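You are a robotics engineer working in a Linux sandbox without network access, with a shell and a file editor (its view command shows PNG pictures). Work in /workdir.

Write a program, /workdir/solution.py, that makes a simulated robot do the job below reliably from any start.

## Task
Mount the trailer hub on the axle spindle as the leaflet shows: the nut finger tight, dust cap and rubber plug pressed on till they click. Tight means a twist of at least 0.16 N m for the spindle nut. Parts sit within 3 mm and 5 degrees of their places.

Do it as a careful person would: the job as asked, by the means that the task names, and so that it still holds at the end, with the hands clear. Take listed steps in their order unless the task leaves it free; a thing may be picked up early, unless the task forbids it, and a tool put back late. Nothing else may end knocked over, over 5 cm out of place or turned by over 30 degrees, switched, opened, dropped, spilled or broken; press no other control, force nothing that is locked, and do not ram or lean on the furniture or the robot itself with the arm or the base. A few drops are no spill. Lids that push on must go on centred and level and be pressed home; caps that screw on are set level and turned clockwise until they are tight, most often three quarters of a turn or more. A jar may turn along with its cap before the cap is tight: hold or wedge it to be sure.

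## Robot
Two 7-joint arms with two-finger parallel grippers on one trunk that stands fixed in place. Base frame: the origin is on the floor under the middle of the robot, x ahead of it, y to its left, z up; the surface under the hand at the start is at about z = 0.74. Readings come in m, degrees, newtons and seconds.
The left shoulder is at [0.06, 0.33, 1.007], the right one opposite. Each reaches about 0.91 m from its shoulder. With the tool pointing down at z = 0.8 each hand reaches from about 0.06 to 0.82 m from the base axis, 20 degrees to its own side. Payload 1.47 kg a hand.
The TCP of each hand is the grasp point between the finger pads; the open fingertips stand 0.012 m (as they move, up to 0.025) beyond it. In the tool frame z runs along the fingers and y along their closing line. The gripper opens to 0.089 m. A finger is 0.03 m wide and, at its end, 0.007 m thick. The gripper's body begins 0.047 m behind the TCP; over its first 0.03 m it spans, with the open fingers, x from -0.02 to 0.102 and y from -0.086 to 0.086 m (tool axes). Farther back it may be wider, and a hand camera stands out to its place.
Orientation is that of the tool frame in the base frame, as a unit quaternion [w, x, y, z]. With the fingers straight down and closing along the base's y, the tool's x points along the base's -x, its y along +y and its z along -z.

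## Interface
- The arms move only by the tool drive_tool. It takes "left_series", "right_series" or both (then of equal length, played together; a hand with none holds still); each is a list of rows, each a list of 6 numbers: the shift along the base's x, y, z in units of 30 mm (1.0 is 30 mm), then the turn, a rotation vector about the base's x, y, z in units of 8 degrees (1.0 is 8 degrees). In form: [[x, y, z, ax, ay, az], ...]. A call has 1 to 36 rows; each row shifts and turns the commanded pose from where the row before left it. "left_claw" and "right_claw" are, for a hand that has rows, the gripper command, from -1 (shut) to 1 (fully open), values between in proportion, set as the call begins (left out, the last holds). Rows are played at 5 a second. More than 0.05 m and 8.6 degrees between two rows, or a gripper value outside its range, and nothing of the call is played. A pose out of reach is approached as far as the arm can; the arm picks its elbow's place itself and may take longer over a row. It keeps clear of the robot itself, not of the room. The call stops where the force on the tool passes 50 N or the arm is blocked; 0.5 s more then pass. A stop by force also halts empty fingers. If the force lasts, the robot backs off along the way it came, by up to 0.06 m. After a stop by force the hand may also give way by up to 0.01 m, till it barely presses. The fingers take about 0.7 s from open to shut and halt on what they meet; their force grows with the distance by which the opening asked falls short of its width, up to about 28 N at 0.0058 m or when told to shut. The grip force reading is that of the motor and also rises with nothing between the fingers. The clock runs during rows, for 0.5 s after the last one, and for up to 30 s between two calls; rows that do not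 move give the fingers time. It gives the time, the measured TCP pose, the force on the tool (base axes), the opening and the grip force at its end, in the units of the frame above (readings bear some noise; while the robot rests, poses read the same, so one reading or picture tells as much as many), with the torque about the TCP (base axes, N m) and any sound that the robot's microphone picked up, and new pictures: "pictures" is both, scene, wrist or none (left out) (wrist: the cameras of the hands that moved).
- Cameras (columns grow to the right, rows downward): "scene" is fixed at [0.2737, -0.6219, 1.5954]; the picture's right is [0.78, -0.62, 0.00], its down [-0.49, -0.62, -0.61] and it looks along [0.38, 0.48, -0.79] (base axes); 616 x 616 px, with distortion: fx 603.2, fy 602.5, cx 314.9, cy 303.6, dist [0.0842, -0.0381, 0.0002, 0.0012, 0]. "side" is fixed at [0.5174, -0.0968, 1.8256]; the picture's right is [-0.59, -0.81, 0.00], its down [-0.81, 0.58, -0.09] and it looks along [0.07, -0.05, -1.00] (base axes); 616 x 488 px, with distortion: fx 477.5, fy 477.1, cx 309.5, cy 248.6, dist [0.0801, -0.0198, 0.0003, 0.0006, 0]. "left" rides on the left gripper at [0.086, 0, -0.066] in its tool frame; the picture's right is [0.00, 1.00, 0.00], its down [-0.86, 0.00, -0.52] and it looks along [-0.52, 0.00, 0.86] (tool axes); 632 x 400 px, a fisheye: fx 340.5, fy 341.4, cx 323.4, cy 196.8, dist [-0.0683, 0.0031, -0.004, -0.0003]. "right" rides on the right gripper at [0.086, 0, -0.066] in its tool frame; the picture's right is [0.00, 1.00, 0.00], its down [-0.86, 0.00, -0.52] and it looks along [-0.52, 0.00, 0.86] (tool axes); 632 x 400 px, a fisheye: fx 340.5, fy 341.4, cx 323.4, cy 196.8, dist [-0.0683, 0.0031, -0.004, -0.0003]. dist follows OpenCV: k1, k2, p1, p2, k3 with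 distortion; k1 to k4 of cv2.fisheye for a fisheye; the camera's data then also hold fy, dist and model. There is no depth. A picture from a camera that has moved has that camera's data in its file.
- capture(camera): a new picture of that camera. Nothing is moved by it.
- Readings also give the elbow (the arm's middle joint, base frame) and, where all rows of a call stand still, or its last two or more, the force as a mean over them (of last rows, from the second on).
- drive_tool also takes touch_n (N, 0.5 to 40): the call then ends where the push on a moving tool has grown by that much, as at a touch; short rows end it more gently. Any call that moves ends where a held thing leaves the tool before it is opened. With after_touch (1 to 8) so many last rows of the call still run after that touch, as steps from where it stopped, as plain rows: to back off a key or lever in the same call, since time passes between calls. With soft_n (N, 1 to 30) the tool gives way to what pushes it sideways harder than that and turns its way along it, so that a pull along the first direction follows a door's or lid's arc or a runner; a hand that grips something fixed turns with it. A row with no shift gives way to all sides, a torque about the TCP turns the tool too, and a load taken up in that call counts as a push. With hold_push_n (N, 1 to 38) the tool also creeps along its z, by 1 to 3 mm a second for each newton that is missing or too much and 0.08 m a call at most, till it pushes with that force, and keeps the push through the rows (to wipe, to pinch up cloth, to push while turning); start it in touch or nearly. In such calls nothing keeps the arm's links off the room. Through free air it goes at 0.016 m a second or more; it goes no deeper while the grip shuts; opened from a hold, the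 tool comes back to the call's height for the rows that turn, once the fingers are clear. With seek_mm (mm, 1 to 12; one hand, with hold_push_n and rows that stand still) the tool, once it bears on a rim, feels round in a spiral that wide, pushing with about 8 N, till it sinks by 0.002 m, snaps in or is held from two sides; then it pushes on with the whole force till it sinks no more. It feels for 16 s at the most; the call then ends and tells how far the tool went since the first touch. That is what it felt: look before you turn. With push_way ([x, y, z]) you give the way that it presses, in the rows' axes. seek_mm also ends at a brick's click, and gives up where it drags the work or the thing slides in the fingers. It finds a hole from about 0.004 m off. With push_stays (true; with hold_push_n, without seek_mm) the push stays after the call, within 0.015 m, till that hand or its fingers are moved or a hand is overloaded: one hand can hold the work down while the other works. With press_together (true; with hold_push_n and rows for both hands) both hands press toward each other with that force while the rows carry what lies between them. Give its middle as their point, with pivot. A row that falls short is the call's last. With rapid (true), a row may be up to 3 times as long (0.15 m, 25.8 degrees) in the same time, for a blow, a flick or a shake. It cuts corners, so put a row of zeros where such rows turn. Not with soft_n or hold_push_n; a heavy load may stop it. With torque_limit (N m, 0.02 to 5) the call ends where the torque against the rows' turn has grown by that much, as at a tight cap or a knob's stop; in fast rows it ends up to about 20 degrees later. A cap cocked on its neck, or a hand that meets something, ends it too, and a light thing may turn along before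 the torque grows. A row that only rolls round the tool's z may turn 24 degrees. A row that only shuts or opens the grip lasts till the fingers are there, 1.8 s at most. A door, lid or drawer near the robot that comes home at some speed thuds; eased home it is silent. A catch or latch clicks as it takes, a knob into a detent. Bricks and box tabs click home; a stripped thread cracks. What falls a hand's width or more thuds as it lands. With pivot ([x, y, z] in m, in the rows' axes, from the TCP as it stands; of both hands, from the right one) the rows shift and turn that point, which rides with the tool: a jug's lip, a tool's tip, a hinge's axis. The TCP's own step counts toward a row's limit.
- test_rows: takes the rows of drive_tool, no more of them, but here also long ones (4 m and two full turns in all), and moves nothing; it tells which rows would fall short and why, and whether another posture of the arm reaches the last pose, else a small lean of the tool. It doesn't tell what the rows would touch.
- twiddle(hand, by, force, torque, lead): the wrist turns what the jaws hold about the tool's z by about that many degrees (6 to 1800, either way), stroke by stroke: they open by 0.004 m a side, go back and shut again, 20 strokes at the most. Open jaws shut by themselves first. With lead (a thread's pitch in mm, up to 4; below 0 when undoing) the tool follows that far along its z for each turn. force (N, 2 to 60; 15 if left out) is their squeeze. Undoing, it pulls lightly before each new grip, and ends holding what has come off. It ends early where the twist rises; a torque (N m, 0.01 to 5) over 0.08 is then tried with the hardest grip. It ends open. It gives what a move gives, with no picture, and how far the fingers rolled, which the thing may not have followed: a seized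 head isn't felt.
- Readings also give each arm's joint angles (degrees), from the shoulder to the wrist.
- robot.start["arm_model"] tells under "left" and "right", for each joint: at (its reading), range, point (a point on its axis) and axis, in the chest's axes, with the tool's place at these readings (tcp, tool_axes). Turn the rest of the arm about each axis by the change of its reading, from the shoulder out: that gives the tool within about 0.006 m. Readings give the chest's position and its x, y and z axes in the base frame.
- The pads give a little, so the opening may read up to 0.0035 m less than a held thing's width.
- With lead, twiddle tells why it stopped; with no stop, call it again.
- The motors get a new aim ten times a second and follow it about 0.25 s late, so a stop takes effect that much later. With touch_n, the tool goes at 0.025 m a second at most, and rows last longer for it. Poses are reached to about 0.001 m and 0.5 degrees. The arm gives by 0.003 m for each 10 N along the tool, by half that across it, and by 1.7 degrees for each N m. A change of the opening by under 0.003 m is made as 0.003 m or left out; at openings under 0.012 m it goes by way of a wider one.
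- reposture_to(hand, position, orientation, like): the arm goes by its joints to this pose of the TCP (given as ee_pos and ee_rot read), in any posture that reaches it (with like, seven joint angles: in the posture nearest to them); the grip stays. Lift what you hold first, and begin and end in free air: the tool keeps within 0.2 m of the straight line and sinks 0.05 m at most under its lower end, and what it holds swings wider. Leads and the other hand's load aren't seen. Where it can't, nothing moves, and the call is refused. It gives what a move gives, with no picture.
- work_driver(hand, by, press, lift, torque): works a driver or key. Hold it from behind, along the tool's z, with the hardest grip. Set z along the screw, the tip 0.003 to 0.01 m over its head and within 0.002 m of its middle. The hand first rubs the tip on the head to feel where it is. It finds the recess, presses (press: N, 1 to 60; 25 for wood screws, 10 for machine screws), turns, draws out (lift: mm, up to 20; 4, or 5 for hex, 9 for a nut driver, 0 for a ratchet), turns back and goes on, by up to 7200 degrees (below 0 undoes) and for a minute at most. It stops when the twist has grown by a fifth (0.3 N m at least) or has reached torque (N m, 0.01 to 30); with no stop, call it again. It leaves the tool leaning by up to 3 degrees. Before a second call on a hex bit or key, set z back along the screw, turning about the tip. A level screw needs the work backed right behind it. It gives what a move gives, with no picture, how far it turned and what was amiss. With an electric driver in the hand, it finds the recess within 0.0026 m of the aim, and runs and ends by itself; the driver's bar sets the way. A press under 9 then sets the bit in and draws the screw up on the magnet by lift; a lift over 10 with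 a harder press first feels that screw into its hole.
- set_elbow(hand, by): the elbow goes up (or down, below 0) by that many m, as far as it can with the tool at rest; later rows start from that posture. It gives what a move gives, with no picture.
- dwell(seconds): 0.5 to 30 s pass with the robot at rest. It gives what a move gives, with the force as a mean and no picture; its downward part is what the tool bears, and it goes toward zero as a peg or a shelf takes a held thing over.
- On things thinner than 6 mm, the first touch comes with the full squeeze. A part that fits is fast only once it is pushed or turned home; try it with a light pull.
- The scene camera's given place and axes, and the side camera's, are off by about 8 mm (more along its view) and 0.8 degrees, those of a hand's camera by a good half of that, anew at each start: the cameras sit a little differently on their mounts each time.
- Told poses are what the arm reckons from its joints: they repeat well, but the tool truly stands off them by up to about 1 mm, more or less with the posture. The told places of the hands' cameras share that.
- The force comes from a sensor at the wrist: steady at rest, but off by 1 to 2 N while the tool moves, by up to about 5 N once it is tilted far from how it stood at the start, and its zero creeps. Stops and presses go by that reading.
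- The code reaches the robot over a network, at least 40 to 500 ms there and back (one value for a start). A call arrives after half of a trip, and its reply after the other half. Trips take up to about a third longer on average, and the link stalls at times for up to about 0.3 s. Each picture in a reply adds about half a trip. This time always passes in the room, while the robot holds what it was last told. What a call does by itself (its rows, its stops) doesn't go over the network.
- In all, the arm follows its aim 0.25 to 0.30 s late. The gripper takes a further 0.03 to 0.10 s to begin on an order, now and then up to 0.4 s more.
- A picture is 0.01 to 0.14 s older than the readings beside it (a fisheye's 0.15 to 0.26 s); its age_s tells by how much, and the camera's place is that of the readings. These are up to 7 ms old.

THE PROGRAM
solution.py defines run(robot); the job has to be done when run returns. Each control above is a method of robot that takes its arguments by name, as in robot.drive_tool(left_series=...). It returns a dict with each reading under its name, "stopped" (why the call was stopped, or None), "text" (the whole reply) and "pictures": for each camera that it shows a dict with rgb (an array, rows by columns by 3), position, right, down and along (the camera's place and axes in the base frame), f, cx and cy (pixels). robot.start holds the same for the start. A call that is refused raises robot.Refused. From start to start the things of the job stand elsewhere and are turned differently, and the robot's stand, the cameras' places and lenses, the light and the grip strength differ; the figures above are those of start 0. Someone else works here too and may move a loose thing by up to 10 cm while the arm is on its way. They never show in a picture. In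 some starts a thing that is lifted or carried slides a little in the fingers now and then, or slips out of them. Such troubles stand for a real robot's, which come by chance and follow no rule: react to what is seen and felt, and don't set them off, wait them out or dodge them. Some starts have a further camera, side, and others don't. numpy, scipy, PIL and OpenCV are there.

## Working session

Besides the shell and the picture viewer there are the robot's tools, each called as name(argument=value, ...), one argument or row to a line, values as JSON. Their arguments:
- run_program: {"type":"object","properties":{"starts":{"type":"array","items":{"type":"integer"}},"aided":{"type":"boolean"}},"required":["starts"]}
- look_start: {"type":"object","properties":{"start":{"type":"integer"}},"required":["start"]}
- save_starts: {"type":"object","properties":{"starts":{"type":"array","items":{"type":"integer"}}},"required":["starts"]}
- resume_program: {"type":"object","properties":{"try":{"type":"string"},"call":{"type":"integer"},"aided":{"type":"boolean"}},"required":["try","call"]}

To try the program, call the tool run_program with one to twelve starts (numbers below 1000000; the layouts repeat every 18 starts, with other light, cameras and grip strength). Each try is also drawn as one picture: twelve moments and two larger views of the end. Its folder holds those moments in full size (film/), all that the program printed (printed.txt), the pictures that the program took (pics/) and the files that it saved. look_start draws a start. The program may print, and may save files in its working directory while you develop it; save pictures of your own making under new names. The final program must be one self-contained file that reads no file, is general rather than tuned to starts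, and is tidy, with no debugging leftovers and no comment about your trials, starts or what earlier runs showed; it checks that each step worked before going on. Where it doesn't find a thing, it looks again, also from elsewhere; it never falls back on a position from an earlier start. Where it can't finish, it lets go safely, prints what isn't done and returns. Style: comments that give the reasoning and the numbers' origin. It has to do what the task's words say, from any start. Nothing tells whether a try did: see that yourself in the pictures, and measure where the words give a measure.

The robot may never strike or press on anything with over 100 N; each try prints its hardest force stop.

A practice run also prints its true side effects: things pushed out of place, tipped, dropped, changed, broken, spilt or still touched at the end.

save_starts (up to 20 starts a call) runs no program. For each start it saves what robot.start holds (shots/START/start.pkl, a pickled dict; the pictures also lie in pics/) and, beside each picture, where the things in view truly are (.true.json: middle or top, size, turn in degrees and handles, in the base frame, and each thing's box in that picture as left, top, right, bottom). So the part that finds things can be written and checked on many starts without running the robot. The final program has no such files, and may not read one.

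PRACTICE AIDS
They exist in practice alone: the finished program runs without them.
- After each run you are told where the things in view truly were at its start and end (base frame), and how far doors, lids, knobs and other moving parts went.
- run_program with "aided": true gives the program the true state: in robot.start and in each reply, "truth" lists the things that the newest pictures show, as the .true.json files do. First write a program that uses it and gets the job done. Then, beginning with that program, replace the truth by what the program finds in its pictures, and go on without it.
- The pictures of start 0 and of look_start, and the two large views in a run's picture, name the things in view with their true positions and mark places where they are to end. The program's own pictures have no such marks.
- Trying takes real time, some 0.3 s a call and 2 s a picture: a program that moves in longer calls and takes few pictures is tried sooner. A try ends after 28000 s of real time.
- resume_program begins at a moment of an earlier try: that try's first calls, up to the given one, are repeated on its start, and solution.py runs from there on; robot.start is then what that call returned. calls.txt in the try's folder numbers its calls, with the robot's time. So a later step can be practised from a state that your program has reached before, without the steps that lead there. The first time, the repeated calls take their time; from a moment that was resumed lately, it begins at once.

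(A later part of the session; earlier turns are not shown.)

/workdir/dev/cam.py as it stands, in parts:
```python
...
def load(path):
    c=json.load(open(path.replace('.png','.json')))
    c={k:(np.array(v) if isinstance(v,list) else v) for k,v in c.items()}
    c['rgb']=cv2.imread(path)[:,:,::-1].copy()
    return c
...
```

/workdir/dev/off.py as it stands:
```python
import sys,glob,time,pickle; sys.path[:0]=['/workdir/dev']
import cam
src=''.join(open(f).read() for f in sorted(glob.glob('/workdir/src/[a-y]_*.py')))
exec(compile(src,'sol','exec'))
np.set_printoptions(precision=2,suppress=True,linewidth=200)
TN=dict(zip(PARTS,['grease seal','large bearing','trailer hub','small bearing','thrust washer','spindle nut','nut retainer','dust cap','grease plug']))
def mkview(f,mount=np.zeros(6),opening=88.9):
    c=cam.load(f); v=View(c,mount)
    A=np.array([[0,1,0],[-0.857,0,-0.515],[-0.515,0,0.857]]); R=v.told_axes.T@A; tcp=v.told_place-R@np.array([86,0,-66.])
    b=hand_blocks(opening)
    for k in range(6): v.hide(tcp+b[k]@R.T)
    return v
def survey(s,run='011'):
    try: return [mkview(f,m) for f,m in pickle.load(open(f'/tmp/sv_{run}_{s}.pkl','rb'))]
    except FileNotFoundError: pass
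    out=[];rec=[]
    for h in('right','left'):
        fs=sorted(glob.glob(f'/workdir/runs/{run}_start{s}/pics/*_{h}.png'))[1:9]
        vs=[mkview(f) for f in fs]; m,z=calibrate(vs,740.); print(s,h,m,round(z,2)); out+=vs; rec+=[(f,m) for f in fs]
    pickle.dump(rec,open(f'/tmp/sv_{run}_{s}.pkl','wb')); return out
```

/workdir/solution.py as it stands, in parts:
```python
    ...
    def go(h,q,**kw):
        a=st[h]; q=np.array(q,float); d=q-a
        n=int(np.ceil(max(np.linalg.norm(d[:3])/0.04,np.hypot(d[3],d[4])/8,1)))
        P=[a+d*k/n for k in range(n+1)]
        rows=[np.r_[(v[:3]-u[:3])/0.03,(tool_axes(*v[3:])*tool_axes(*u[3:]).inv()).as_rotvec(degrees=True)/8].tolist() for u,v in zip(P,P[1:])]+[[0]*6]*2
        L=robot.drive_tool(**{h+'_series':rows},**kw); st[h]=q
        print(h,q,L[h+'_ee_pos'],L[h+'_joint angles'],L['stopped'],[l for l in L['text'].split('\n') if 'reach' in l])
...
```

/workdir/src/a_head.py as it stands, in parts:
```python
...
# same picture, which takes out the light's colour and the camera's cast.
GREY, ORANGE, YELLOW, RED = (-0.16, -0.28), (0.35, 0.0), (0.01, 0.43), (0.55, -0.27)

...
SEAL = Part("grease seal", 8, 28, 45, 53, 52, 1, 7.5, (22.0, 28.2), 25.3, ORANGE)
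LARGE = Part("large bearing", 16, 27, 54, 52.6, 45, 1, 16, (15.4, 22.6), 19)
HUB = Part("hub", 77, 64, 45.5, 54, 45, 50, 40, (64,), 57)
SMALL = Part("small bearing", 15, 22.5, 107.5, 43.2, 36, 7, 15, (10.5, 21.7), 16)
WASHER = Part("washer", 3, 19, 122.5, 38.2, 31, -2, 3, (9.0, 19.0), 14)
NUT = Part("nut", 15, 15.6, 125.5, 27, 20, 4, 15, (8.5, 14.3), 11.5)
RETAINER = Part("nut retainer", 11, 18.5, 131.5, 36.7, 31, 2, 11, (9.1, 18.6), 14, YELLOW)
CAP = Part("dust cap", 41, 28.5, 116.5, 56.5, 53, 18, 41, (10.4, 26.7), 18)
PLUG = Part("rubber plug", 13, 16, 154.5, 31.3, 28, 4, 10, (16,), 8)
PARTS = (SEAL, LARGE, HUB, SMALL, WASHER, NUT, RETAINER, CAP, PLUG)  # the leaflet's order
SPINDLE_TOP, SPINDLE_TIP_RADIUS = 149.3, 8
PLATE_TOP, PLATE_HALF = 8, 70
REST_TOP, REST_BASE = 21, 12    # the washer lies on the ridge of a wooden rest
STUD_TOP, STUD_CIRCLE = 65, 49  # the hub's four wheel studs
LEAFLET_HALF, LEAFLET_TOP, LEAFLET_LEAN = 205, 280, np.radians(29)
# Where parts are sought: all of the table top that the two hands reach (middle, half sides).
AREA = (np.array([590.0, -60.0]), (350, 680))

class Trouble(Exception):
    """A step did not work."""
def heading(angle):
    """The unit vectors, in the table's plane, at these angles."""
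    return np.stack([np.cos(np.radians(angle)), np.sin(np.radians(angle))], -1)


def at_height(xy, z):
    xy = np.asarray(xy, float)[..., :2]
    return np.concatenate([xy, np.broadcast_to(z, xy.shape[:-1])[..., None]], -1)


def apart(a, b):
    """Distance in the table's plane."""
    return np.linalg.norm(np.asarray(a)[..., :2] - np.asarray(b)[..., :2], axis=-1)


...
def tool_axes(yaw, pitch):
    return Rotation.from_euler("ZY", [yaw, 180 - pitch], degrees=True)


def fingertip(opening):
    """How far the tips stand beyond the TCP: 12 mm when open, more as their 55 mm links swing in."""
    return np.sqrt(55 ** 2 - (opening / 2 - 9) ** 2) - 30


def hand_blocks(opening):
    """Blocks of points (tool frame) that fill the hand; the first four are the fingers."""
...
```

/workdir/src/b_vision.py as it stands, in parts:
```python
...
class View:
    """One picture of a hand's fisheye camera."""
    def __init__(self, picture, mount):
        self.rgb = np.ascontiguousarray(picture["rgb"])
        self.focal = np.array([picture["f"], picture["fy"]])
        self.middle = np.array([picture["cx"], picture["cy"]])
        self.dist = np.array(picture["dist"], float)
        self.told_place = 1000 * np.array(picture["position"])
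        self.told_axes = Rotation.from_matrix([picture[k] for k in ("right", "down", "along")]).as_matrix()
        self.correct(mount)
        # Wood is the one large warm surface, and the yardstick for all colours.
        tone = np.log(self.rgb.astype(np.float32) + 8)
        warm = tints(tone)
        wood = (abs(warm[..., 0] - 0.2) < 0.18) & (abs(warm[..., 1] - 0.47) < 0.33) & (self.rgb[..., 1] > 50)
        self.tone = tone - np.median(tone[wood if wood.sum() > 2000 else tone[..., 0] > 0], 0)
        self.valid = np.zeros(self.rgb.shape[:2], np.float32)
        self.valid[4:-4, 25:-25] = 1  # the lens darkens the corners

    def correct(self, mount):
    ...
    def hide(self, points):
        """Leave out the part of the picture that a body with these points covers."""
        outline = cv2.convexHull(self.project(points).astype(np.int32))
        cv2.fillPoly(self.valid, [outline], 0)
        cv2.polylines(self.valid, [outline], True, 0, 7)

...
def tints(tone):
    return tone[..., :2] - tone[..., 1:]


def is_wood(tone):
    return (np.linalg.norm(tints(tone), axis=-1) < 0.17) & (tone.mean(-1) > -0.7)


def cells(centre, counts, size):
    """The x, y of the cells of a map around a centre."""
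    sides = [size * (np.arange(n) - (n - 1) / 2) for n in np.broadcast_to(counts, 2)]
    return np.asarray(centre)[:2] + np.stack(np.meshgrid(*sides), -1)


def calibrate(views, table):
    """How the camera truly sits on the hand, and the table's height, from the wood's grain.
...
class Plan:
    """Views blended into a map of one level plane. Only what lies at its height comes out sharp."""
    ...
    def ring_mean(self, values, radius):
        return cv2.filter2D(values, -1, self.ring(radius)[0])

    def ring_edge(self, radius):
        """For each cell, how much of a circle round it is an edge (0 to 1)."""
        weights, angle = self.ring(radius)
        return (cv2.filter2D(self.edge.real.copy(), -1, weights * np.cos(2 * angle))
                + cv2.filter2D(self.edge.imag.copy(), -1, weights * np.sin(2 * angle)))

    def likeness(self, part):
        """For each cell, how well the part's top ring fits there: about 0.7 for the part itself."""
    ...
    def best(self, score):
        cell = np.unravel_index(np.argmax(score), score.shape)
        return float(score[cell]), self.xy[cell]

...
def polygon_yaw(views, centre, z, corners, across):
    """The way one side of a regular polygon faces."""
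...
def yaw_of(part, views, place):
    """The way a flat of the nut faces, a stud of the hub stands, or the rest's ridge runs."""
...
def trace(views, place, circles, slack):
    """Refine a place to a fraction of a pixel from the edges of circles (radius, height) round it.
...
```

View /workdir/v/a.png

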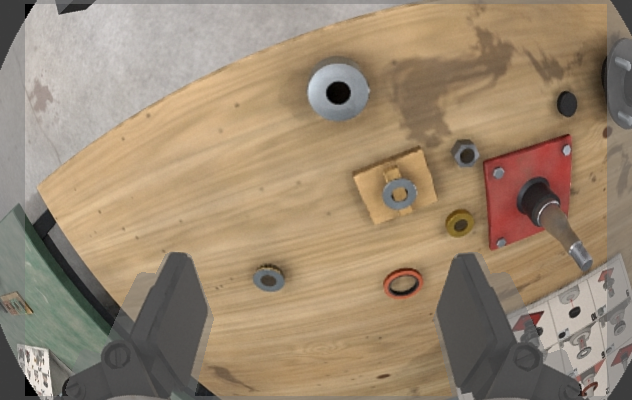

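```bash
cd /workdir && sed -i 's/(0.55, -0.27)/(0.44, -0.21)/' src/a_head.py && python3 - <<'E'
p='/workdir/src/b_vision.py'; s=open(p).read()
s=s.replace("""        self.valid = np.zeros(self.rgb.shape[:2], np.float32)
        self.valid[4:-4, 25:-25] = 1  # the lens darkens the corners
""","""        rows, columns = np.indices(wood.shape)  # the lens shows a disc of about 1 rad
        self.valid = (np.hypot(columns - self.middle[0], rows - self.middle[1]) < self.focal[0]).astype(np.float32)
        self.valid[:3] = self.valid[-3:] = self.valid[:, :3] = self.valid[:, -3:] = 0
""")
open(p,'w').write(s)
E
cat > src/c_arm.py <<'E'
# ---------------------------------------------------------------- moving

class Arm:
    """One arm with its gripper and camera. Every move starts from the measured pose."""

    FULL_OPENING = 88.9
    WRIST_REACH = 644  # shoulder to wrist is 649 mm with the elbow straight
    TURNS = (40, 320)  # yaw from the arm's own bearing that the last joint's 175 degrees allow

    def __init__(self, robot, name):
        self.robot, self.name, self.side = robot, name, 1 if name == "left" else -1
        start = robot.start
        first_joint = start["arm_model"][name]["point"][0] @ np.array(start["chest axes"])
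        self.shoulder = 1000 * (start["chest position"] + first_joint)
        self.mount = np.zeros(6)
        self.spindle = None  # the spindle's foot in this arm's own reckoning
        turn = 180 + start[name + "_joint angles"][6]
        self.read(start, self.yaw_for(1000 * np.array(start[name + "_ee_pos"]), turn))
        self.asked = self.opening

    def read(self, reply, about_yaw):
        self.reply = reply
        self.axes = Rotation.from_quat(np.roll(reply[self.name + "_ee_rot"], -1))
        _, across, along = self.axes.as_matrix().T
        yaw = about_yaw + (np.degrees(np.arctan2(-across[0], across[1])) - about_yaw + 180) % 360 - 180
        pitch = np.degrees(np.arcsin(along[:2] @ heading(yaw)))
        self.pose = np.r_[1000 * np.array(reply[self.name + "_ee_pos"]), yaw, pitch]
        self.opening = 1000 * reply[self.name + "_grip_width"]
        self.force = np.array(reply[self.name + "_contact_force"])

    def yaw_for(self, place, turn):
        """The yaw that is `turn` from the arm's bearing to a place; at 180 the last joint is centred."""
        x, y = place[:2] - self.shoulder[:2]
        return np.degrees(np.arctan2(y, x)) + self.side * turn

    def turn_for(self, place, yaw):
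        return (self.side * (yaw - self.yaw_for(place, 0))) % 360

    def spare_reach(self, pose):
        """The wrist lies 247 mm behind the TCP and 76 mm to the shoulder's side of the tool."""
        along = tool_axes(*pose[3:]).apply((0, 0, 1))
        back = self.shoulder - (pose[:3] - 247 * along)
        sideways = back - (back @ along) * along
        return self.WRIST_REACH - np.linalg.norm(back - 76 * sideways / np.linalg.norm(sideways))

    def within_reach(self, pose):
        """The pose, drawn toward the shoulder as far as need be."""
        pose = np.array(pose, float)
        while self.spare_reach(pose) < 0:
            pose[:2] -= 3 * heading(self.yaw_for(pose, 0))
        return pose

    def play(self, rows, about_yaw=None, opening=None, **options):
        """Play rows of (shift, rotation vector); returns why the call was stopped, if it was."""
        options[self.name + "_series"] = (np.array(rows, float) / (30, 30, 30, 8, 8, 8)).tolist()
        if opening is not None:
            self.asked = min(opening, self.FULL_OPENING)
            options[self.name + "_claw"] = 2 * self.asked / self.FULL_OPENING - 1
        self.read(self.robot.drive_tool(**options), self.pose[3] if about_yaw is None else about_yaw)
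        return self.reply["stopped"]

    def move(self, goal, opening=None, stride=40):
        """Go in a straight line through free air."""
        goal = np.array(goal, float)
        for _ in range(5):
            gap = goal - self.pose
            count = int(max(np.linalg.norm(gap[:3]) / stride, np.hypot(*gap[3:]) / 7.5)) + 1
            path = np.linspace(self.pose, goal, count + 1)[:35]  # a call has 36 rows at the most
            axes = [self.axes] + [tool_axes(*pose[3:]) for pose in path[1:]]
            turns = [(b * a.inv()).as_rotvec(degrees=True) for a, b in zip(axes, axes[1:])]
            stop = self.play(np.r_[np.c_[np.diff(path[:, :3], axis=0), turns], np.zeros((2, 6))], path[-1, 3], opening)
            if stop:
                raise Trouble(f"the {self.name} arm was stopped: {stop}")
            if np.abs(goal - self.pose).max() < 2:
                return
        raise Trouble(f"the {self.name} arm does not get to where it should")

    def settle(self, goal):
        """Go to a pose and take out the few tenths of a mm by which a move misses."""
        self.move(goal)
        for _ in range(4):
            if apart(goal, self.pose) < 0.25:
                break
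            self.play([[*(goal - self.pose)[:2], 0, 0, 0, 0], np.zeros(6)])

    def rise(self, z):
        """Go straight up to at least this height."""
        if self.pose[2] < z - 2:
            self.move(self.within_reach(np.r_[self.pose[:2], z, self.pose[3:]]), stride=25)

    def lower(self, z, touch=5, stride=3):
        """Go straight down to a height or to a touch; says whether something was touched."""
        depth = max(self.pose[2] - z, 0)
        count = min(int(depth / stride) + 1, 36)
        stop = self.play([[0, 0, -depth / count, 0, 0, 0]] * count, touch_n=touch)
        if stop and "touch" not in stop:
            raise Trouble(f"the {self.name} arm was stopped: {stop}")
        return bool(stop)

    def grip(self, opening):
        self.play(np.zeros((2, 6)), opening=opening)

    def look(self):
        view = View(self.robot.capture(camera=self.name)["pictures"][self.name], self.mount)
        for block in hand_blocks(self.opening)[:6]:
            view.hide(self.pose[:3] + self.axes.apply(block))
        return view


E
cat > src/d_bench.py <<'E'
# ---------------------------------------------------------------- what stands where

@dataclass
class Lying:
    """Where a loose part lies: the middle of its underside, and its yaw (see yaw_of)."""
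    place: np.ndarray
    yaw: float


class Bench:
    """The table, the spindle and the leaflet, and the parts that still lie loose."""

    SURE = 0.42  # a part scores 0.5 to 0.85 as itself; anything else stays under 0.33

    def __init__(self, views, table):
        self.table, self.loose, self.mounted, self.rest = table, {}, [], None
        self.find_spindle(views)
        self.find_leaflet(views)
        plan = Plan(views, *AREA, table, 4.0)
        self.top = cv2.convexHull(plan.xy[cv2.erode((is_wood(plan.tone) & plan.seen).astype(np.uint8),
                                                    np.ones((9, 9))) > 0].astype(np.float32))
        self.update(views, *AREA)

    def find_spindle(self, views):
        plan = Plan(views, *AREA, self.table + PLATE_TOP, 2.0)
        off_red = np.linalg.norm(tints(plan.tone) - RED, axis=-1)
        score, plate = plan.best(-(plan.ring_mean(off_red, 45) + plan.ring_mean(off_red, 62)) / 2)
        if score < -0.25:
            raise Trouble("the spindle's red plate is not to be seen")
        plan = Plan(views, plate, 60, self.table + PLATE_TOP)  # the spindle's foot is the plate's dark middle
        dark = np.linalg.norm(tints(plan.tone) - RED, axis=-1) > 0.25
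        plate = plan.best(plan.ring_mean(dark.astype(np.float32), 20) - 1.0 * (apart(plan.xy, plate) > 15))[1]
        plan = Plan(views, plate, 24, self.table + SPINDLE_TOP, 0.5)
        near = apart(plan.xy, plate) < 10
        self.spindle = at_height(plan.best(plan.ring_edge(SPINDLE_TIP_RADIUS) - 1.0 * ~near)[1], self.table)
        self.plate_yaw = polygon_yaw(views, self.spindle, self.table + PLATE_TOP, 4, 2 * PLATE_HALF)

    def find_leaflet(self, views):
        """The leaflet's lower edge: a line of its width with paper behind, and wood before and beside."""
        plan = Plan(views, *AREA, self.table, 4.0)
        paper = (~is_wood(plan.tone) & plan.seen).astype(np.float32)
        fits = []
        for yaw in range(-45, 46, 2):
            xy = cells((0, 0), 125, 4.0)
            behind, aside = xy @ heading(yaw), abs(xy @ heading(yaw + 90))
            inside = (abs(behind - 12) < 12) & (aside < LEAFLET_HALF)
            around = (abs(behind) < 24) & (aside < LEAFLET_HALF + 40) & ~inside
            score = cv2.filter2D(paper, -1, inside / inside.sum() - around / around.sum(), borderType=cv2.BORDER_CONSTANT)
            fits.append((*plan.best(score - 1.0 * (plan.xy[..., 0] < self.spindle[0])), yaw))
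        self.leaflet = max(fits, key=lambda fit: fit[0])[1:]

    def update(self, views, centre, half):
        """Look for all loose parts around a centre; returns those that were seen."""
        for view in views:
            for x, y, radius, top in self.stack():
                rim = np.array([x, y]) + radius * heading(np.arange(0, 360, 20))
                view.hide(np.r_[at_height(rim, top), at_height(rim, max(top - 60, self.table))])
        finds = []
        for part in PARTS[len(self.mounted):]:
            for z in (self.table + REST_TOP, self.table) if part is WASHER else (self.table,):
                plan = Plan(views, centre, half, z + part.face)
                score, xy = plan.best(plan.likeness(part) - 1.0 * (self.leaflet_height(plan.xy) > self.table))
                finds.append((score, part, at_height(xy, z)))
        seen = []
        for score, part, place in sorted(finds, key=lambda find: -find[0]):
            if score > self.SURE and all(other is not part and apart(place, self.loose[other].place) > 28 for other in seen):
                self.loose[part] = Lying(place, yaw_of(part, views, place))
                seen.append(part)
                if part is WASHER and place[2] > self.table + REST_BASE:
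                    self.rest = self.loose[part]
        return seen

    def leaflet_height(self, xy, margin=0):
        edge, yaw = self.leaflet
        behind, aside = (xy - edge) @ heading(yaw) + margin, abs((xy - edge) @ heading(yaw + 90))
        return self.table + np.clip(behind / np.tan(LEAFLET_LEAN), 0, LEAFLET_TOP) * (aside < LEAFLET_HALF + 20)

    def stack(self, mounted=None):
        """The spindle with what is on it, as upright cylinders (x, y, radius, top)."""
        mounted = self.mounted if mounted is None else mounted
        sizes = [(23, 45), (16, 95), (11, SPINDLE_TOP)]
        for part in mounted:
            sizes += [(64, 45 + part.seat), (57, STUD_TOP + part.seat), (29, part.height + part.seat)] if part is HUB \
                else [(part.radius, part.seat + part.height)]
        return [(*self.spindle[:2], radius, self.table + top) for radius, top in sizes]

    def obstacles(self, but=None, mounted=None):
        """All that stands on the table, as upright cylinders; of the part `but`, only what fingers must avoid."""
        corners = self.spindle[:2] + 74 * heading(self.plate_yaw + np.arange(45, 360, 90))
        things = self.stack(mounted) + [(*self.spindle[:2], PLATE_HALF + 3, self.table + PLATE_TOP)]
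        things += [(*xy, 24, self.table + 14) for xy in corners]
        for part, lying in self.loose.items():
            x, y, z = lying.place
            if part is HUB:
                studs = lying.place[:2] + STUD_CIRCLE * heading(lying.yaw + np.arange(0, 360, 90))
                things += [(*xy, 8, z + STUD_TOP) for xy in studs]
            if part is not but:
                things += [(x, y, 64, z + 45), (x, y, 29, z + part.height)] if part is HUB \
                    else [(x, y, part.radius, z + part.height)]
        if self.rest and not (but is WASHER and self.rest is self.loose.get(WASHER)):
            things += [(*self.rest.place[:2], 52, self.table + REST_BASE), (*self.rest.place[:2], 32, self.table + REST_TOP)]
        return np.array(things)

    def clearance(self, points, things):
        """The least gap between points and what stands on the table; the way up from them is as free."""
        gaps = np.maximum(apart(points[:, None], things) - things[:, 2], points[:, 2:] - things[:, 3]).min()
        over_leaflet = points[:, 2] - self.leaflet_height(points[:, :2], margin=8)
        return min(gaps, np.sin(LEAFLET_LEAN) * np.min(np.where(over_leaflet < points[:, 2] - self.table, over_leaflet, 999)))

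    def carry_height(self):
        """The height at which the underside of whatever moves over the table clears all on it."""
        return max(top for *_, top in self.stack()) + 15


E
cat > /tmp/t7.py <<'E'
exec(open('/workdir/dev/off.py').read())
ims=[]
for s in range(108,120):
    vs=survey(s); pl=Plan(vs,*AREA,740,4.0); t=time.time(); b=Bench(vs,740.)
    print(s,b.spindle,round(b.plate_yaw,1),b.leaflet,len(b.loose),'%.0fs'%(time.time()-t))
    im=np.clip(np.exp(pl.tone)*(190,160,120),0,255).astype(np.uint8)[...,::-1]; im=cv2.resize(im,None,fx=2,fy=2)
    px=lambda p:tuple(((np.array(p[:2])-pl.xy[0,0])/2+0.5).astype(int))
    for x,y,r,top in b.obstacles(): cv2.circle(im,px((x,y)),int(r/2),(0,255,0),1)
    e,yaw=b.leaflet; cv2.line(im,px(e+205*heading(yaw+90)),px(e-205*heading(yaw+90)),(255,0,0),1)
    cv2.polylines(im,[np.array([px(q[0]) for q in b.top])],True,(0,0,255))
    ims.append(im.transpose(1,0,2)[::-1,::-1])
cv2.imwrite('/workdir/v/a.png',np.vstack([np.hstack(ims[i:i+3]) for i in range(0,12,3)]))
E
python3 /tmp/t7.py
```

```text
108 [611.25 -81.25 740.  ] -0.5 (array([ 860., -186.]), -1) 9 11s
109 [609.75  19.25 740.  ] -0.4 (array([840., -98.]), -7) 9 11s
110 [610.75 -30.75 740.  ] 0.2 (array([ 796., -110.]), -3) 9 12s
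111 [609.75  19.75 740.  ] -0.3 (array([816., -22.]), -11) 9 11s
112 [611.25 -31.25 740.  ] 0.0 (array([852.,  74.]), -13) 9 11s
113 [ 511.25 -129.75  740.  ] 0.1 (array([ 744., -202.]), -17) 9 10s
114 [610.25 -30.75 740.  ] -0.4 (array([760., -18.]), -3) 9 12s
115 [659.75 -81.25 740.  ] -2.2 (array([ 860., -138.]), -7) 9 10s
116 [659.25 -30.75 740.  ] -0.4 (array([844., -90.]), -13) 9 11s
117 [508.75 -80.75 740.  ] -0.1 (array([ 760., -122.]), 19) 9 11s
118 [661.25 -31.25 740.  ] -0.6 (array([ 896., -114.]), 5) 9 11s
119 [610.25  19.75 740.  ] -0.4 (array([864.,  74.]), 3) 9 11s
```

View /workdir/v/a.png

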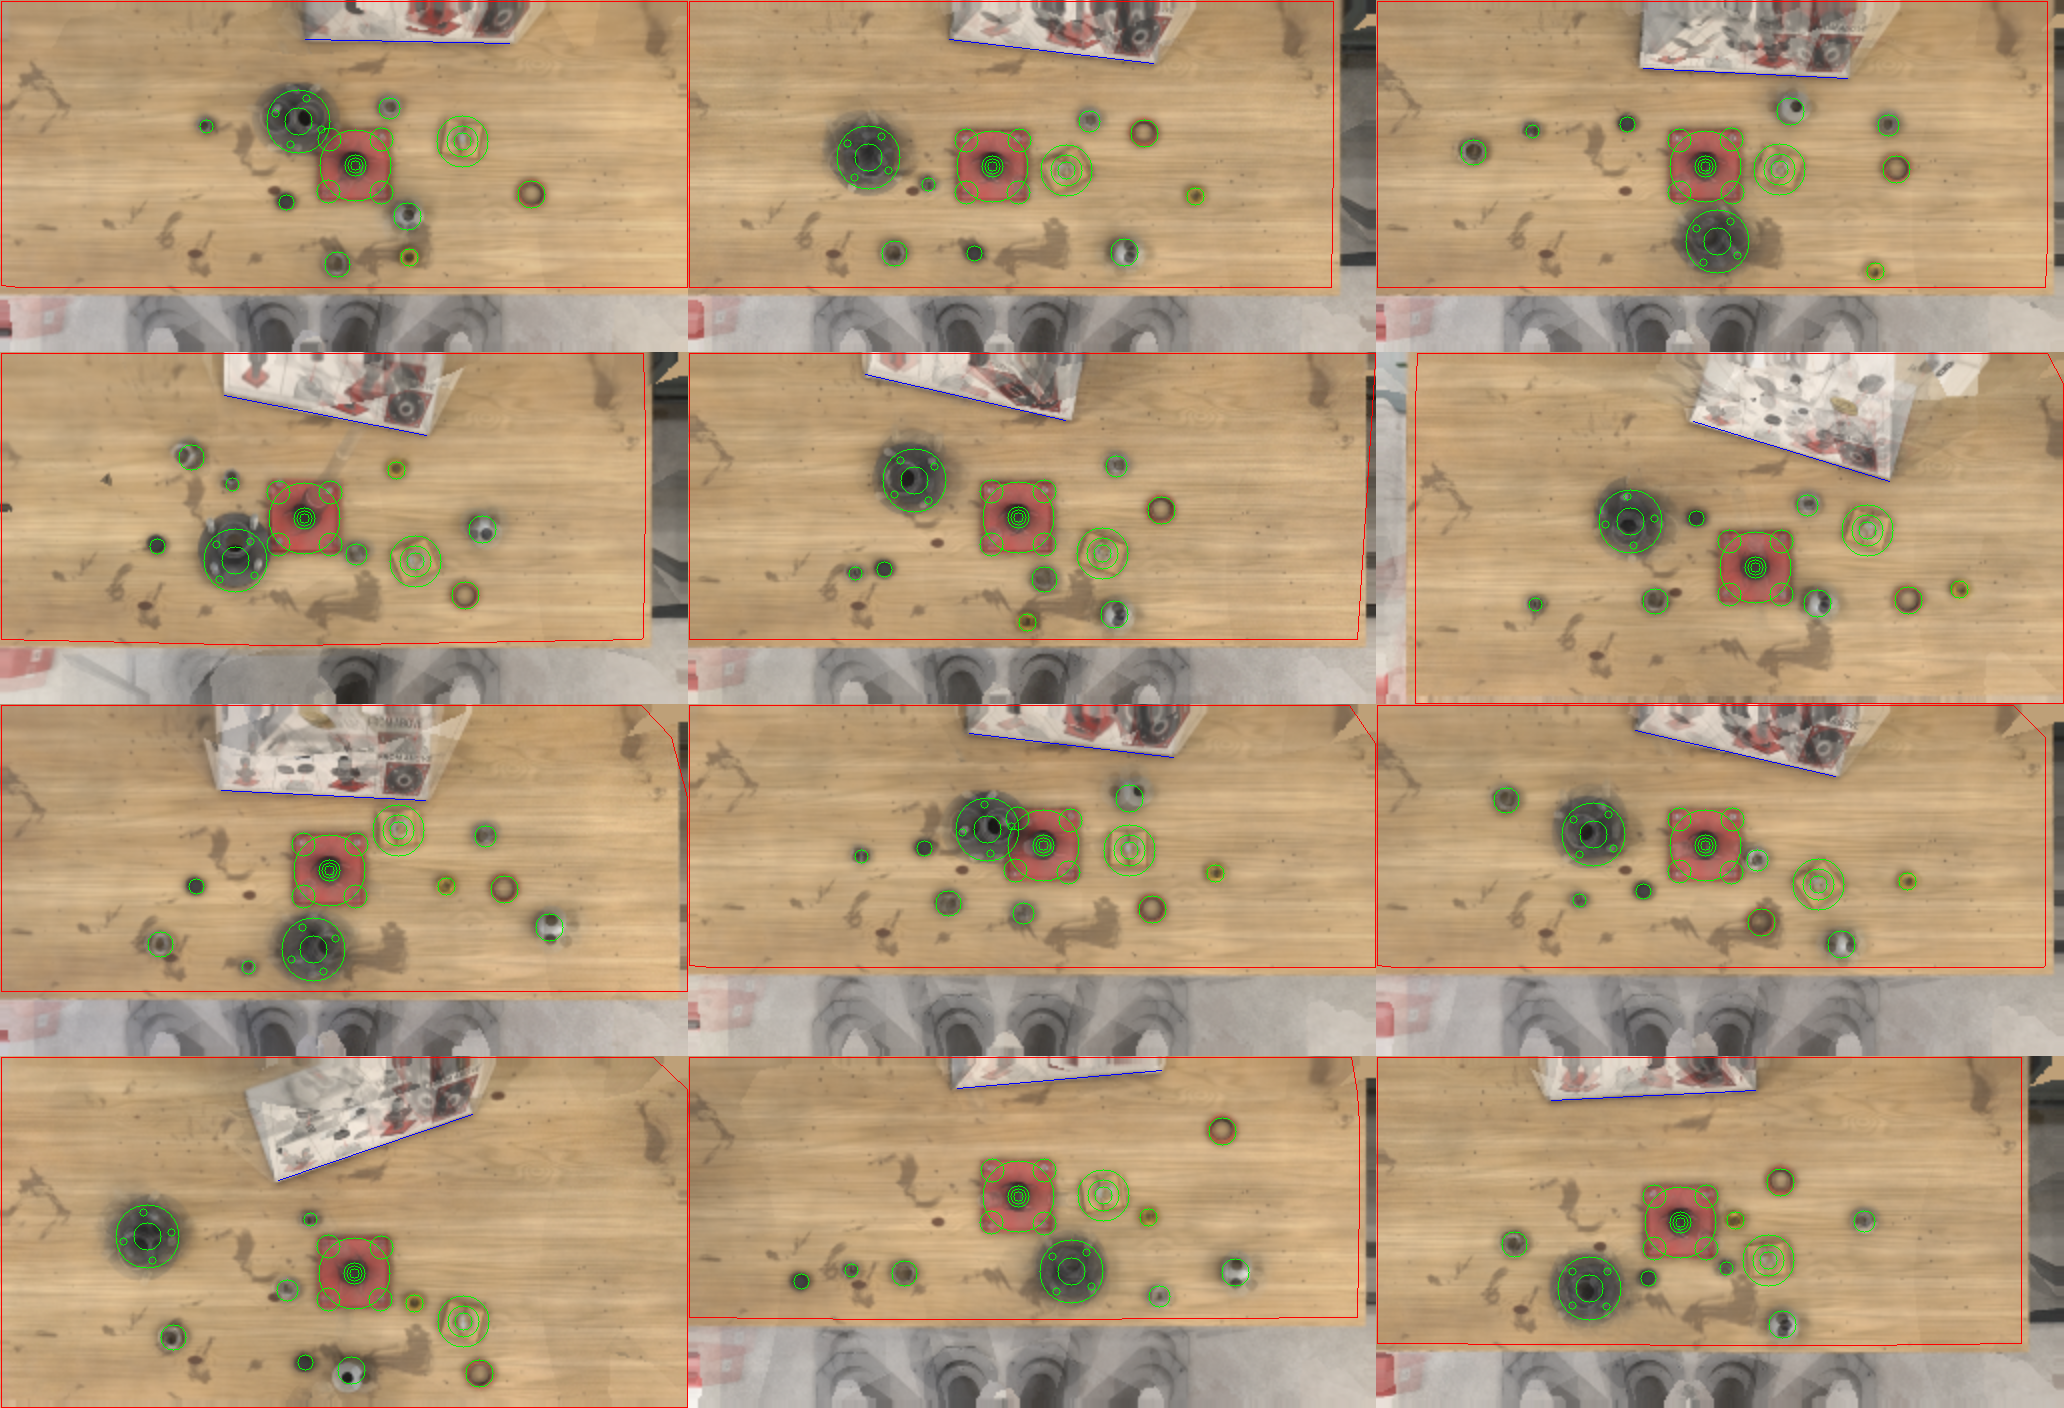

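```bash
cd /workdir && python3 - <<'E'
p='/workdir/src/a_head.py'; s=open(p).read()
s=s.replace("AREA = (np.array([590.0, -60.0]), (350, 680))","AREA = (np.array([570.0, 0.0]), (380, 780))")
open(p,'w').write(s)
E
cat > src/e_job.py <<'E'
# ---------------------------------------------------------------- the job

# Views that cover one arm's half of the table: x, y (to its own side), z, turn, pitch. At pitch -25
# the camera looks about straight down; the others give the calibration its different angles.
SURVEY = ((420, 200, 1000, 45, 0), (500, 250, 980, 100, 0), (360, 480, 980, 150, -25), (620, 480, 980, 165, -25),
          (620, 120, 980, 190, -25), (380, 140, 980, 190, -25), (550, 280, 960, 185, 12), (500, 350, 980, 270, 0))
PARK = (340, 440, 1040, 180, 0)

# Underside heights below which a part is on the spindle or its seat, and may be let go.
CAUGHT = {SEAL: 100, LARGE: 100, HUB: 49, SMALL: 122, WASHER: 132, NUT: 139, RETAINER: 135, CAP: 120, PLUG: 157}
GIVE = 0.68  # mm of commanded way for each newton of a downward push


@dataclass
class Hold:
    """How a part sits in a hand."""
    arm: Arm
    part: Part
    offset: np.ndarray  # the middle of its underside, in the tool frame
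    pitch: float        # the part is level as long as the tool keeps this pitch
    yaw: float = 0.0    # the tool's yaw less the part's

    def pose_for(self, place, yaw):
        return np.r_[place - tool_axes(yaw, self.pitch).apply(self.offset), yaw, self.pitch]

    def place(self):
        return self.arm.pose[:3] + self.arm.axes.apply(self.offset)


def circles_of(part):
    if part is HUB:
        return [(22.8, 77), (64, 40)]
    return [(radius, part.face) for radius in (part.edges[:1] if part is NUT else part.edges)]


class Job:
    def __init__(self, robot):
        self.robot = robot
        self.arms = [Arm(robot, "right"), Arm(robot, "left")]
        self.bench = self.hold = None

    # ---- getting to know the bench

    def station(self, arm, x, y, z, turn, pitch):
        place = np.array([x, arm.side * y, z], float)
        return np.r_[place, arm.yaw_for(place, turn), pitch]

    def park(self, arm):
        goal = self.station(arm, *PARK)
        if np.abs(goal - arm.pose).max() > 5:
            if self.bench:
                arm.rise(self.bench.carry_height() + 30)
            arm.move(goal)

    def use(self, arm):
        """Get the other arm out of the way."""
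        self.park(self.arms[1 - self.arms.index(arm)])

    def sweep(self, arm):
        self.use(arm)
        views = []
        for station in SURVEY:
            arm.move(self.station(arm, *station), opening=Arm.FULL_OPENING)
            views.append(arm.look())
        return views

    def survey(self):
        views, heights = [], []
        for arm in self.arms:
            own = self.sweep(arm)
            arm.mount, height = calibrate(own, 740.0)
            views += own
            heights.append(height)
        self.bench = Bench(views, np.mean(heights))
        for arm in self.arms[::-1]:
            if arm.spare_reach(np.r_[self.bench.spindle + (0, 0, SPINDLE_TOP + 30), 0, 0]) > -35:
                self.sight_spindle(arm)

    def sight_spindle(self, arm):
        """Measure the spindle's tip with this arm, whose reckoning is off by up to 1 mm in its own way.

        The views go round the tip by the last joint alone, so the camera's errors cancel.
        """
        self.use(arm)
        foot, views = self.bench.spindle, []
        for turn in (315, 225, 135, 45):
            arm.move(arm.within_reach(np.r_[foot + (0, 0, SPINDLE_TOP + 40), arm.yaw_for(foot, turn), 0]),
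                     opening=Arm.FULL_OPENING)
            views.append(arm.look())
        plan = Plan(views, foot, 14, foot[2] + SPINDLE_TOP, 0.4)
        tip = plan.best(plan.ring_edge(SPINDLE_TIP_RADIUS) - 1.0 * (apart(plan.xy, foot) > 5))[1]
        arm.spindle, share = trace(views, at_height(tip, foot[2]), [(SPINDLE_TIP_RADIUS, SPINDLE_TOP)], 2.0)
        note("spindle", arm.name, foot, arm.spindle, share)
        if self.upright(arm) is not None:
            arm.spindle[2] = 0
            arm.spindle[2] = self.feel(arm, 0, foot[2] + SPINDLE_TOP) - SPINDLE_TOP
            note("felt", arm.spindle[2])

    def search(self, part):
        """Look for a part all over the table, from both hands' cameras."""
        near = self.bench.loose.pop(part, None)
        for arm in sorted(self.arms, key=lambda arm: apart(arm.shoulder, near.place) if near else 0):
            arm.rise(self.bench.carry_height() + 30)
            if part in self.bench.update(self.sweep(arm), *AREA):
                return
        raise Trouble(f"the {part.name} is not to be found")

    # ---- planning

    def best_pose(self, hold, place, yaws, things):
        """The cost and pose that bring a hold to a place with most room and reach to spare."""
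        arm, best = hold.arm, (np.inf, None)
        hand = np.concatenate(hand_blocks(hold.part.width + 18))
        things = things[apart(things, place) < 220]
        for yaw in yaws:
            turn = arm.turn_for(place, yaw)
            pose = hold.pose_for(place, arm.yaw_for(place, turn))
            spare = min(arm.spare_reach(pose), arm.spare_reach(self.over(hold, pose)))
            cost = abs(turn - 180) / 60 + max(20 - spare, 0) / 10
            if Arm.TURNS[0] <= turn <= Arm.TURNS[1] and spare >= 0 and cost < best[0]:
                gap = self.bench.clearance(pose[:3] + tool_axes(*pose[3:]).apply(hand), things)
                cost += max(16 - gap, 0) ** 2 / 10
                if gap > 3 and cost < best[0]:
                    best = cost, pose
        return best

    def over(self, hold, pose):
        """The pose above another at which the part and the fingertips clear everything."""
        under = tool_axes(*pose[3:]).apply(hold.offset)[2]
        return np.r_[pose[:2], self.bench.carry_height() - under + max(-hold.part.bite, 0), pose[3:]]

    def ways_to_pick(self, part, mounted=None):
        """(cost, hold, pose) for each hand and pitch that can take the part where it lies."""
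        lying, things = self.bench.loose[part], self.bench.obstacles(part, mounted)
        if part is NUT:  # by its flats
            turns = np.arange(30, 360, 60)
        elif part is HUB:  # between its studs
            turns = np.arange(45, 360, 90)
        elif lying is self.bench.rest:  # beside the ridge
            turns = (0, -10, 10, -20, 20, 180, 170, 190, 160, 200)
        else:
            turns = np.arange(0, 360, 10)
        for arm in self.arms:
            for pitch, price in ((0, 0), (-10, 3), (10, 6), (-20, 8), (20, 14), (-30, 14)):
                # A leaning finger takes the part near its lower corner, and that stays off the table.
                corner = 8 * np.sign(pitch)
                bite = max(part.bite, self.bench.table + 1 + corner * np.sin(np.radians(pitch)) - lying.place[2])
                offset = (corner, 0, fingertip(part.width)) + tool_axes(0, pitch).inv().apply((0, 0, -bite))
                hold = Hold(arm, part, offset, pitch)
                cost, pose = self.best_pose(hold, lying.place, lying.yaw + np.array(turns), things)
                if pose is not None:
                    hold.yaw = pose[3] - lying.yaw
                    yield cost + price, hold, pose

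    def way_onto_spindle(self, hold):
        part, arm = hold.part, hold.arm
        if arm.spindle is None or abs(hold.pitch) > (0 if part is NUT else 10):  # the nut is turned about the tool
            return np.inf, None
        # The leaflet shows the studs on the plate's diagonals.
        yaws = self.bench.plate_yaw + 45 + hold.yaw + np.arange(0, 360, 90) if part is HUB else np.arange(0, 360, 10)
        things = self.bench.obstacles(part)
        things = things[(apart(things, arm.spindle) > 5) & (apart(things, self.bench.loose[part].place) > (55 if part is HUB else 0))
                        if part in self.bench.loose else (apart(things, arm.spindle) > 5)]
        return self.best_pose(hold, arm.spindle + (0, 0, max(part.seat, 80 if part in (SEAL, LARGE) else 0)), yaws, things)

    def way_to_free_spot(self, hold, near):
        """A pose that sets the part down in the open, in easy reach of a hand that reaches the spindle."""
        bench, part = self.bench, hold.part
        things, spots = bench.obstacles(part, bench.mounted + [HUB]), cells(AREA[0], (26, 52), 30.0).reshape(-1, 2)
        room = (apart(spots[:, None], things) - things[:, 2]).min(1) - part.radius
        for k in np.argsort(apart(spots, near) + 10 * np.maximum(70 - room, 0)):
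            place = at_height(spots[k], bench.table)
            if (room[k] > 25 and cv2.pointPolygonTest(bench.top, tuple(spots[k]), True) > part.radius + 30
                    and bench.leaflet_height(spots[k], margin=part.radius + 80) == bench.table
                    and any(self.upright(arm) is not None and 300 < apart(place, arm.shoulder) < 640 for arm in self.arms)):
                pose = self.best_pose(hold, place, np.arange(0, 360, 15), things)[1]
                if pose is not None:
                    return pose
        raise Trouble(f"there is no free spot to set the {part.name} down")

    def choose(self, part, to_spindle):
        """The best hold and pose to take a part, and whether it can go straight onto the spindle so."""
        ways = []
        for cost, hold, pose in self.ways_to_pick(part):
            onward = self.way_onto_spindle(hold)[0] if to_spindle else np.inf
            ways.append((cost + min(onward, 20), hold, pose, onward < 20))
        if not ways:
            raise Trouble(f"no hand can get at the {part.name}")
        return min(ways, key=lambda way: way[0])[1:]

    def upright(self, arm):
        """The pose with upright fingertips just over the finished stack, if this arm reaches it."""
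        if arm.spindle is not None:
            pose = np.r_[arm.spindle[:2], self.bench.carry_height() + 24, arm.yaw_for(arm.spindle, 180), 0]
            if arm.spare_reach(np.r_[pose[:2], self.bench.table + 195, pose[3:]]) > 0:
                return arm.within_reach(pose)
        return None

    # ---- handling

    def pick(self, part, to_spindle=True):
        """Take a part and lift it; says whether it can go straight onto the spindle."""
        bench = self.bench
        for _ in range(5):
            if part not in bench.loose:
                self.search(part)
            hold, pose, direct = self.choose(part, to_spindle)
            note("choose", part.name, hold.arm.name, pose, direct)
            arm, before = hold.arm, dict(bench.loose)
            self.use(arm)
            arm.rise(bench.carry_height() + 25)
            arm.move(self.over(hold, pose) + (0, 0, max(part.bite, 0) * 0, 0, 0), opening=part.width + 18)
            views = [arm.look()]
            if part not in bench.update(views, before[part].place, 150):
                self.search(part)
            elif all(apart(bench.loose[other].place, lying.place) < 8 for other, lying in before.items()):
                break
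        else:
            raise Trouble(f"the {part.name} does not lie still")

        place = bench.loose[part].place
        hover = np.array([0, 0, part.height - part.bite + 18, 0, 0])
        arm.move(hold.pose_for(place, pose[3]) + hover)
        views.append(arm.look())
        place, share = trace(views, place, circles_of(part), 1.5)
        note("traced", bench.loose[part].place, place, share)
        if share < 0.3:
            raise Trouble(f"the {part.name} is no longer where it was")
        yaw = pose[3]
        if part in (NUT, HUB):
            step = 60 if part is NUT else 90
            yaw += (yaw_of(part, views, place) + hold.yaw - yaw + step / 2) % step - step / 2
        pose = hold.pose_for(place, yaw)
        arm.settle(pose + hover)
        if arm.lower(pose[2]):
            note("touched", arm.pose[2] - pose[2])
            if arm.pose[2] > pose[2] + 2.5:
                raise Trouble(f"the fingers met something on their way down to the {part.name}")
            arm.play([[0, 0, 1, 0, 0, 0]])
        arm.grip(part.squeeze)
        hold.offset = arm.axes.inv().apply(place - arm.pose[:3]) * (1, 0, 1)  # the fingers centre it
        self.hold = hold
        self.check_hold("gripped")
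        del bench.loose[part]
        arm.move(self.over(hold, pose), stride=25)
        self.check_hold("lifted")
        return direct

    def check_hold(self, tag):
        hold = self.hold
        view = hold.arm.look()
        place, share = trace([view], hold.place(), circles_of(hold.part)[:1 if hold.part is HUB else 2], 0.3)
        note(tag, hold.part.name, round(hold.arm.opening, 1), hold.arm.axes.inv().apply(place - hold.place()), share)
        if abs(hold.arm.opening - hold.part.width) > 3:
            self.hold = None
            raise Trouble(f"the {hold.part.name} is not in the hand")

    def release(self):
        hold, self.hold = self.hold, None
        hold.arm.grip(hold.part.width + 12)

    def set_down(self):
        hold = self.hold
        pose = self.way_to_free_spot(hold, hold.place())
        note("spot", pose)
        hold.arm.move(self.over(hold, pose), stride=30)
        hold.arm.move(pose + (0, 0, 25, 0, 0), stride=25)
        hold.arm.lower(pose[2] - 4)
        self.bench.loose[hold.part] = Lying(at_height(hold.place(), self.bench.table), hold.arm.pose[3] - hold.yaw)
        self.release()
        hold.arm.rise(self.bench.carry_height() + 25)

    def put_on(self):
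        hold = self.hold
        arm, part = hold.arm, hold.part
        pose = self.way_onto_spindle(hold)[1]
        arm.move(self.over(hold, pose), stride=30)
        self.check_hold("over")
        arm.settle(self.over(hold, pose) - (0, 0, 10, 0, 0))
        # The palm, 47 mm behind the TCP, would meet the spindle's tip before the lowest parts are home.
        lowest = max(hold.pose_for(arm.spindle + (0, 0, part.seat - 2), pose[3])[2], arm.spindle[2] + SPINDLE_TOP - 44)
        touched = arm.lower(lowest)
        note("lowered", touched, hold.place() - arm.spindle, arm.force)
        if hold.place()[2] - arm.spindle[2] > CAUGHT[part]:
            arm.play(np.zeros((10, 6)), hold_push_n=6, seek_mm=4, push_way=[0, 0, -1])
            note("seek", hold.place() - arm.spindle, arm.force)
            arm.play([[0, 0, 6 * GIVE, 0, 0, 0]])
            if hold.place()[2] - arm.spindle[2] > CAUGHT[part]:
                arm.lower(lowest)
                note("lowered", hold.place() - arm.spindle, arm.force)
            if hold.place()[2] - arm.spindle[2] > CAUGHT[part]:
                raise Trouble(f"the {part.name} does not go on")
        arm.look()
        if part is NUT:
            self.tighten(arm)
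            self.hold = None
        else:
            self.release()
        arm.look()
        self.bench.mounted.append(part)
        arm.rise(self.bench.carry_height() + 25)
        arm.look()
        return arm

    def tighten(self, arm):
        for _ in range(8):
            reply = self.robot.twiddle(hand=arm.name, by=720, force=20, torque=0.25, lead=1.5)
            arm.read(reply, arm.pose[3])
            note("twiddle", arm.pose, reply["stopped"])
            if "rose to the torque" in reply["text"]:
                return
        raise Trouble("the nut does not get tight")

    def feel(self, arm, opening, expected):
        """Touch the top of the stack with the fingertips; returns its height over the table."""
        self.use(arm)
        arm.rise(self.bench.carry_height() + 25)
        arm.move(self.upright(arm), opening=opening)
        tips = arm.spindle[2] + fingertip(opening)
        arm.settle(np.r_[arm.spindle[:2], max(tips + expected + 6, self.bench.carry_height() + 15), arm.pose[3], 0])
        arm.lower(tips + expected + 4, stride=4)
        arm.lower(tips + expected - 5, touch=4, stride=1)
        return arm.pose[2] - tips

    def press(self, arm):
        before = arm.force.copy()
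        for _ in range(25):
            push = arm.force - before
            stop = arm.play([[*(0.15 * push[:2]), -1.5, 0, 0, 0]] * 2)
            note("press", arm.pose[:3] - arm.spindle, arm.force - before, stop)
            if "snap" in arm.reply["text"]:
                return
            if stop:
                break
        raise Trouble("no click")

    def mount(self, part):
        for attempt in range(6):
            try:
                if not self.pick(part):
                    self.set_down()
                    continue
                arm = self.put_on()
                break
            except Trouble as trouble:
                note("TROUBLE", trouble)
                if self.hold:
                    raise
                for arm in self.arms:
                    if arm.pose[2] < 1000:
                        arm.grip(arm.opening + 10)
                        arm.rise(self.bench.carry_height() + 25)
                        arm.look()
        else:
            raise Trouble(f"the {part.name} could not be mounted")
        if part.seat > 100:
            arm = arm if self.upright(arm) is not None else self.arms[1 - self.arms.index(arm)]
            top = self.feel(arm, 0 if part in (CAP, PLUG) else 21, part.seat + part.height)
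            note("top", part.name, round(top - part.seat - part.height, 1))
            if part in (CAP, PLUG):
                self.press(arm)
            arm.rise(self.bench.carry_height() + 25)

    def make_room(self):
        """Move the parts that the mounted hub would shut in."""
        for part in PARTS[PARTS.index(HUB) + 1:]:
            if part in self.bench.loose and min([way[0] for way in self.ways_to_pick(part, PARTS[:3])] + [99]) > 12:
                self.pick(part, to_spindle=False)
                self.set_down()


def run(robot):
    job = Job(robot)
    try:
        job.survey()
        for part in PARTS:
            if part is HUB:
                job.make_room()
            job.mount(part)
        print("Done.")
    except Trouble as trouble:
        print("Not done:", trouble)
    for arm in job.arms:
        job.park(arm)
E
cat > src/z_dev.py <<'E'


# ---- development hook
import sys, pickle, traceback
np.set_printoptions(precision=2, suppress=True, linewidth=200)
_LOG, _N = [], [0]
def note(*a):
    _LOG.append("%d %s" % (_N[0], " ".join(("%.2f" % x if isinstance(x, float) else str(x)) for x in a)))
class _Spy:
    def __init__(s, robot): s.r = robot; s.start = robot.start; s.Refused = robot.Refused; s.calls = []
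    def __getattr__(s, name):
        def call(**kw):
            r = getattr(s.r, name)(**kw); _N[0] += 1
            f, who = sys._getframe(1), []
            while f and len(who) < 4: who.append(f.f_code.co_name); f = f.f_back
            s.calls.append((_N[0], name, who, kw, {k: v for k, v in r.items() if k != "pictures"}))
            extra = [l for l in r.get("text", "").split("\n") if l and not l.startswith(("time_s", "left_", "right_", "chest")) and name != "capture"]
            extra = [l for l in extra if "joints allow" not in l]
            if extra: _LOG.append("   %d [%s] %s" % (_N[0], "<".join(who[1:3]), " / ".join(extra)[:400]))
            return r
        return call
_run = run
def run(robot):
    spy = _Spy(robot)
    try: _run(spy)
    except Exception: _LOG.append(traceback.format_exc()); print(_LOG[-1][-600:])
    open("log.txt", "w").write("\n".join(_LOG) + "\n"); pickle.dump(spy.calls, open("calls.pkl", "wb"))
    print(_N[0], "calls;", [l[:110] for l in _LOG if "TROUBLE" in l][:5])
E
cat > dev/build.sh <<'E'
#!/bin/bash
cd /workdir; if [ "$1" = final ]; then cat src/[a-y]_*.py | grep -v '^ *note(' > solution.py; else cat src/[a-z]_*.py > solution.py; fi; python3 -m py_compile solution.py && wc -l solution.py
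E
chmod +x dev/build.sh; dev/build.sh
cat > /tmp/t8.py <<'E'
exec(open('/workdir/dev/off.py').read())
def note(*a): pass
class Rb: pass
for s in range(108,120):
    vs=survey(s); rb=Rb(); rb.start=cam.start(s%18); j=Job(rb)
    try: b=pickle.load(open(f'/tmp/b{s}.pkl','rb'))
    except Exception: b=Bench(vs,740.); pickle.dump(b,open(f'/tmp/b{s}.pkl','wb'))
    b.loose={p:b.loose[q] for p in PARTS for q in b.loose if q==p}
    j.bench=b
    for a in j.arms:
        if a.spare_reach(np.r_[b.spindle+(0,0,SPINDLE_TOP+30),0,0])>-35: a.spindle=b.spindle.copy()
    t=time.time(); line=''
    for p in PARTS:
        if p is HUB: line+=' room:'+str([q.name for q in PARTS[3:] if min([w[0] for w in j.ways_to_pick(q,PARTS[:3])]+[99])>12])
        try:
            h,pose,d=j.choose(p,True); line+=' %s:%s%.0f/%d%s'%(p.name[-4:],h.arm.name[0],h.arm.turn_for(pose,pose[3]),h.pitch,'' if d else ' RELAY%s'%j.way_to_free_spot(h,b.loose[p].place)[:2].round())
        except Trouble as e: line+=' !!'+str(e)
        del b.loose[p]; b.mounted.append(p)
    print(s,line,'%.0fs'%(time.time()-t))
E
python3 /tmp/t8.py
```

```text
972 solution.py
108  seal:r178/0 ring:r179/0 room:[] hub:l141/-10 ring:r185/0 sher:r183/0 nut:l176/0 iner:r181/0  cap:r188/0 plug:r179/0 1s
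109  seal:r184/0 ring:l177/0 room:[] hub:l198/0 ring:r184/0 sher:r175/0 nut:l308/0 iner:r183/0  cap:r183/0 plug:l176/0 1sTraceback (most recent call last):
  File "/tmp/t8.py", line 14, in <module>
    if p is HUB: line+=' room:'+str([q.name for q in PARTS[3:] if min([w[0] for w in j.ways_to_pick(q,PARTS[:3])]+[99])>12])
                                                                                     ~~~~~~~~~~~~~~^^^^^^^^^^^^^
  File "sol", line 710, in ways_to_pick
  File "sol", line 681, in best_pose
  File "sol", line 552, in clearance
    return umr_minimum(a, axis, None, out, keepdims, initial, where)
ValueError: zero-size array to reduction operation minimum which has no identity
```

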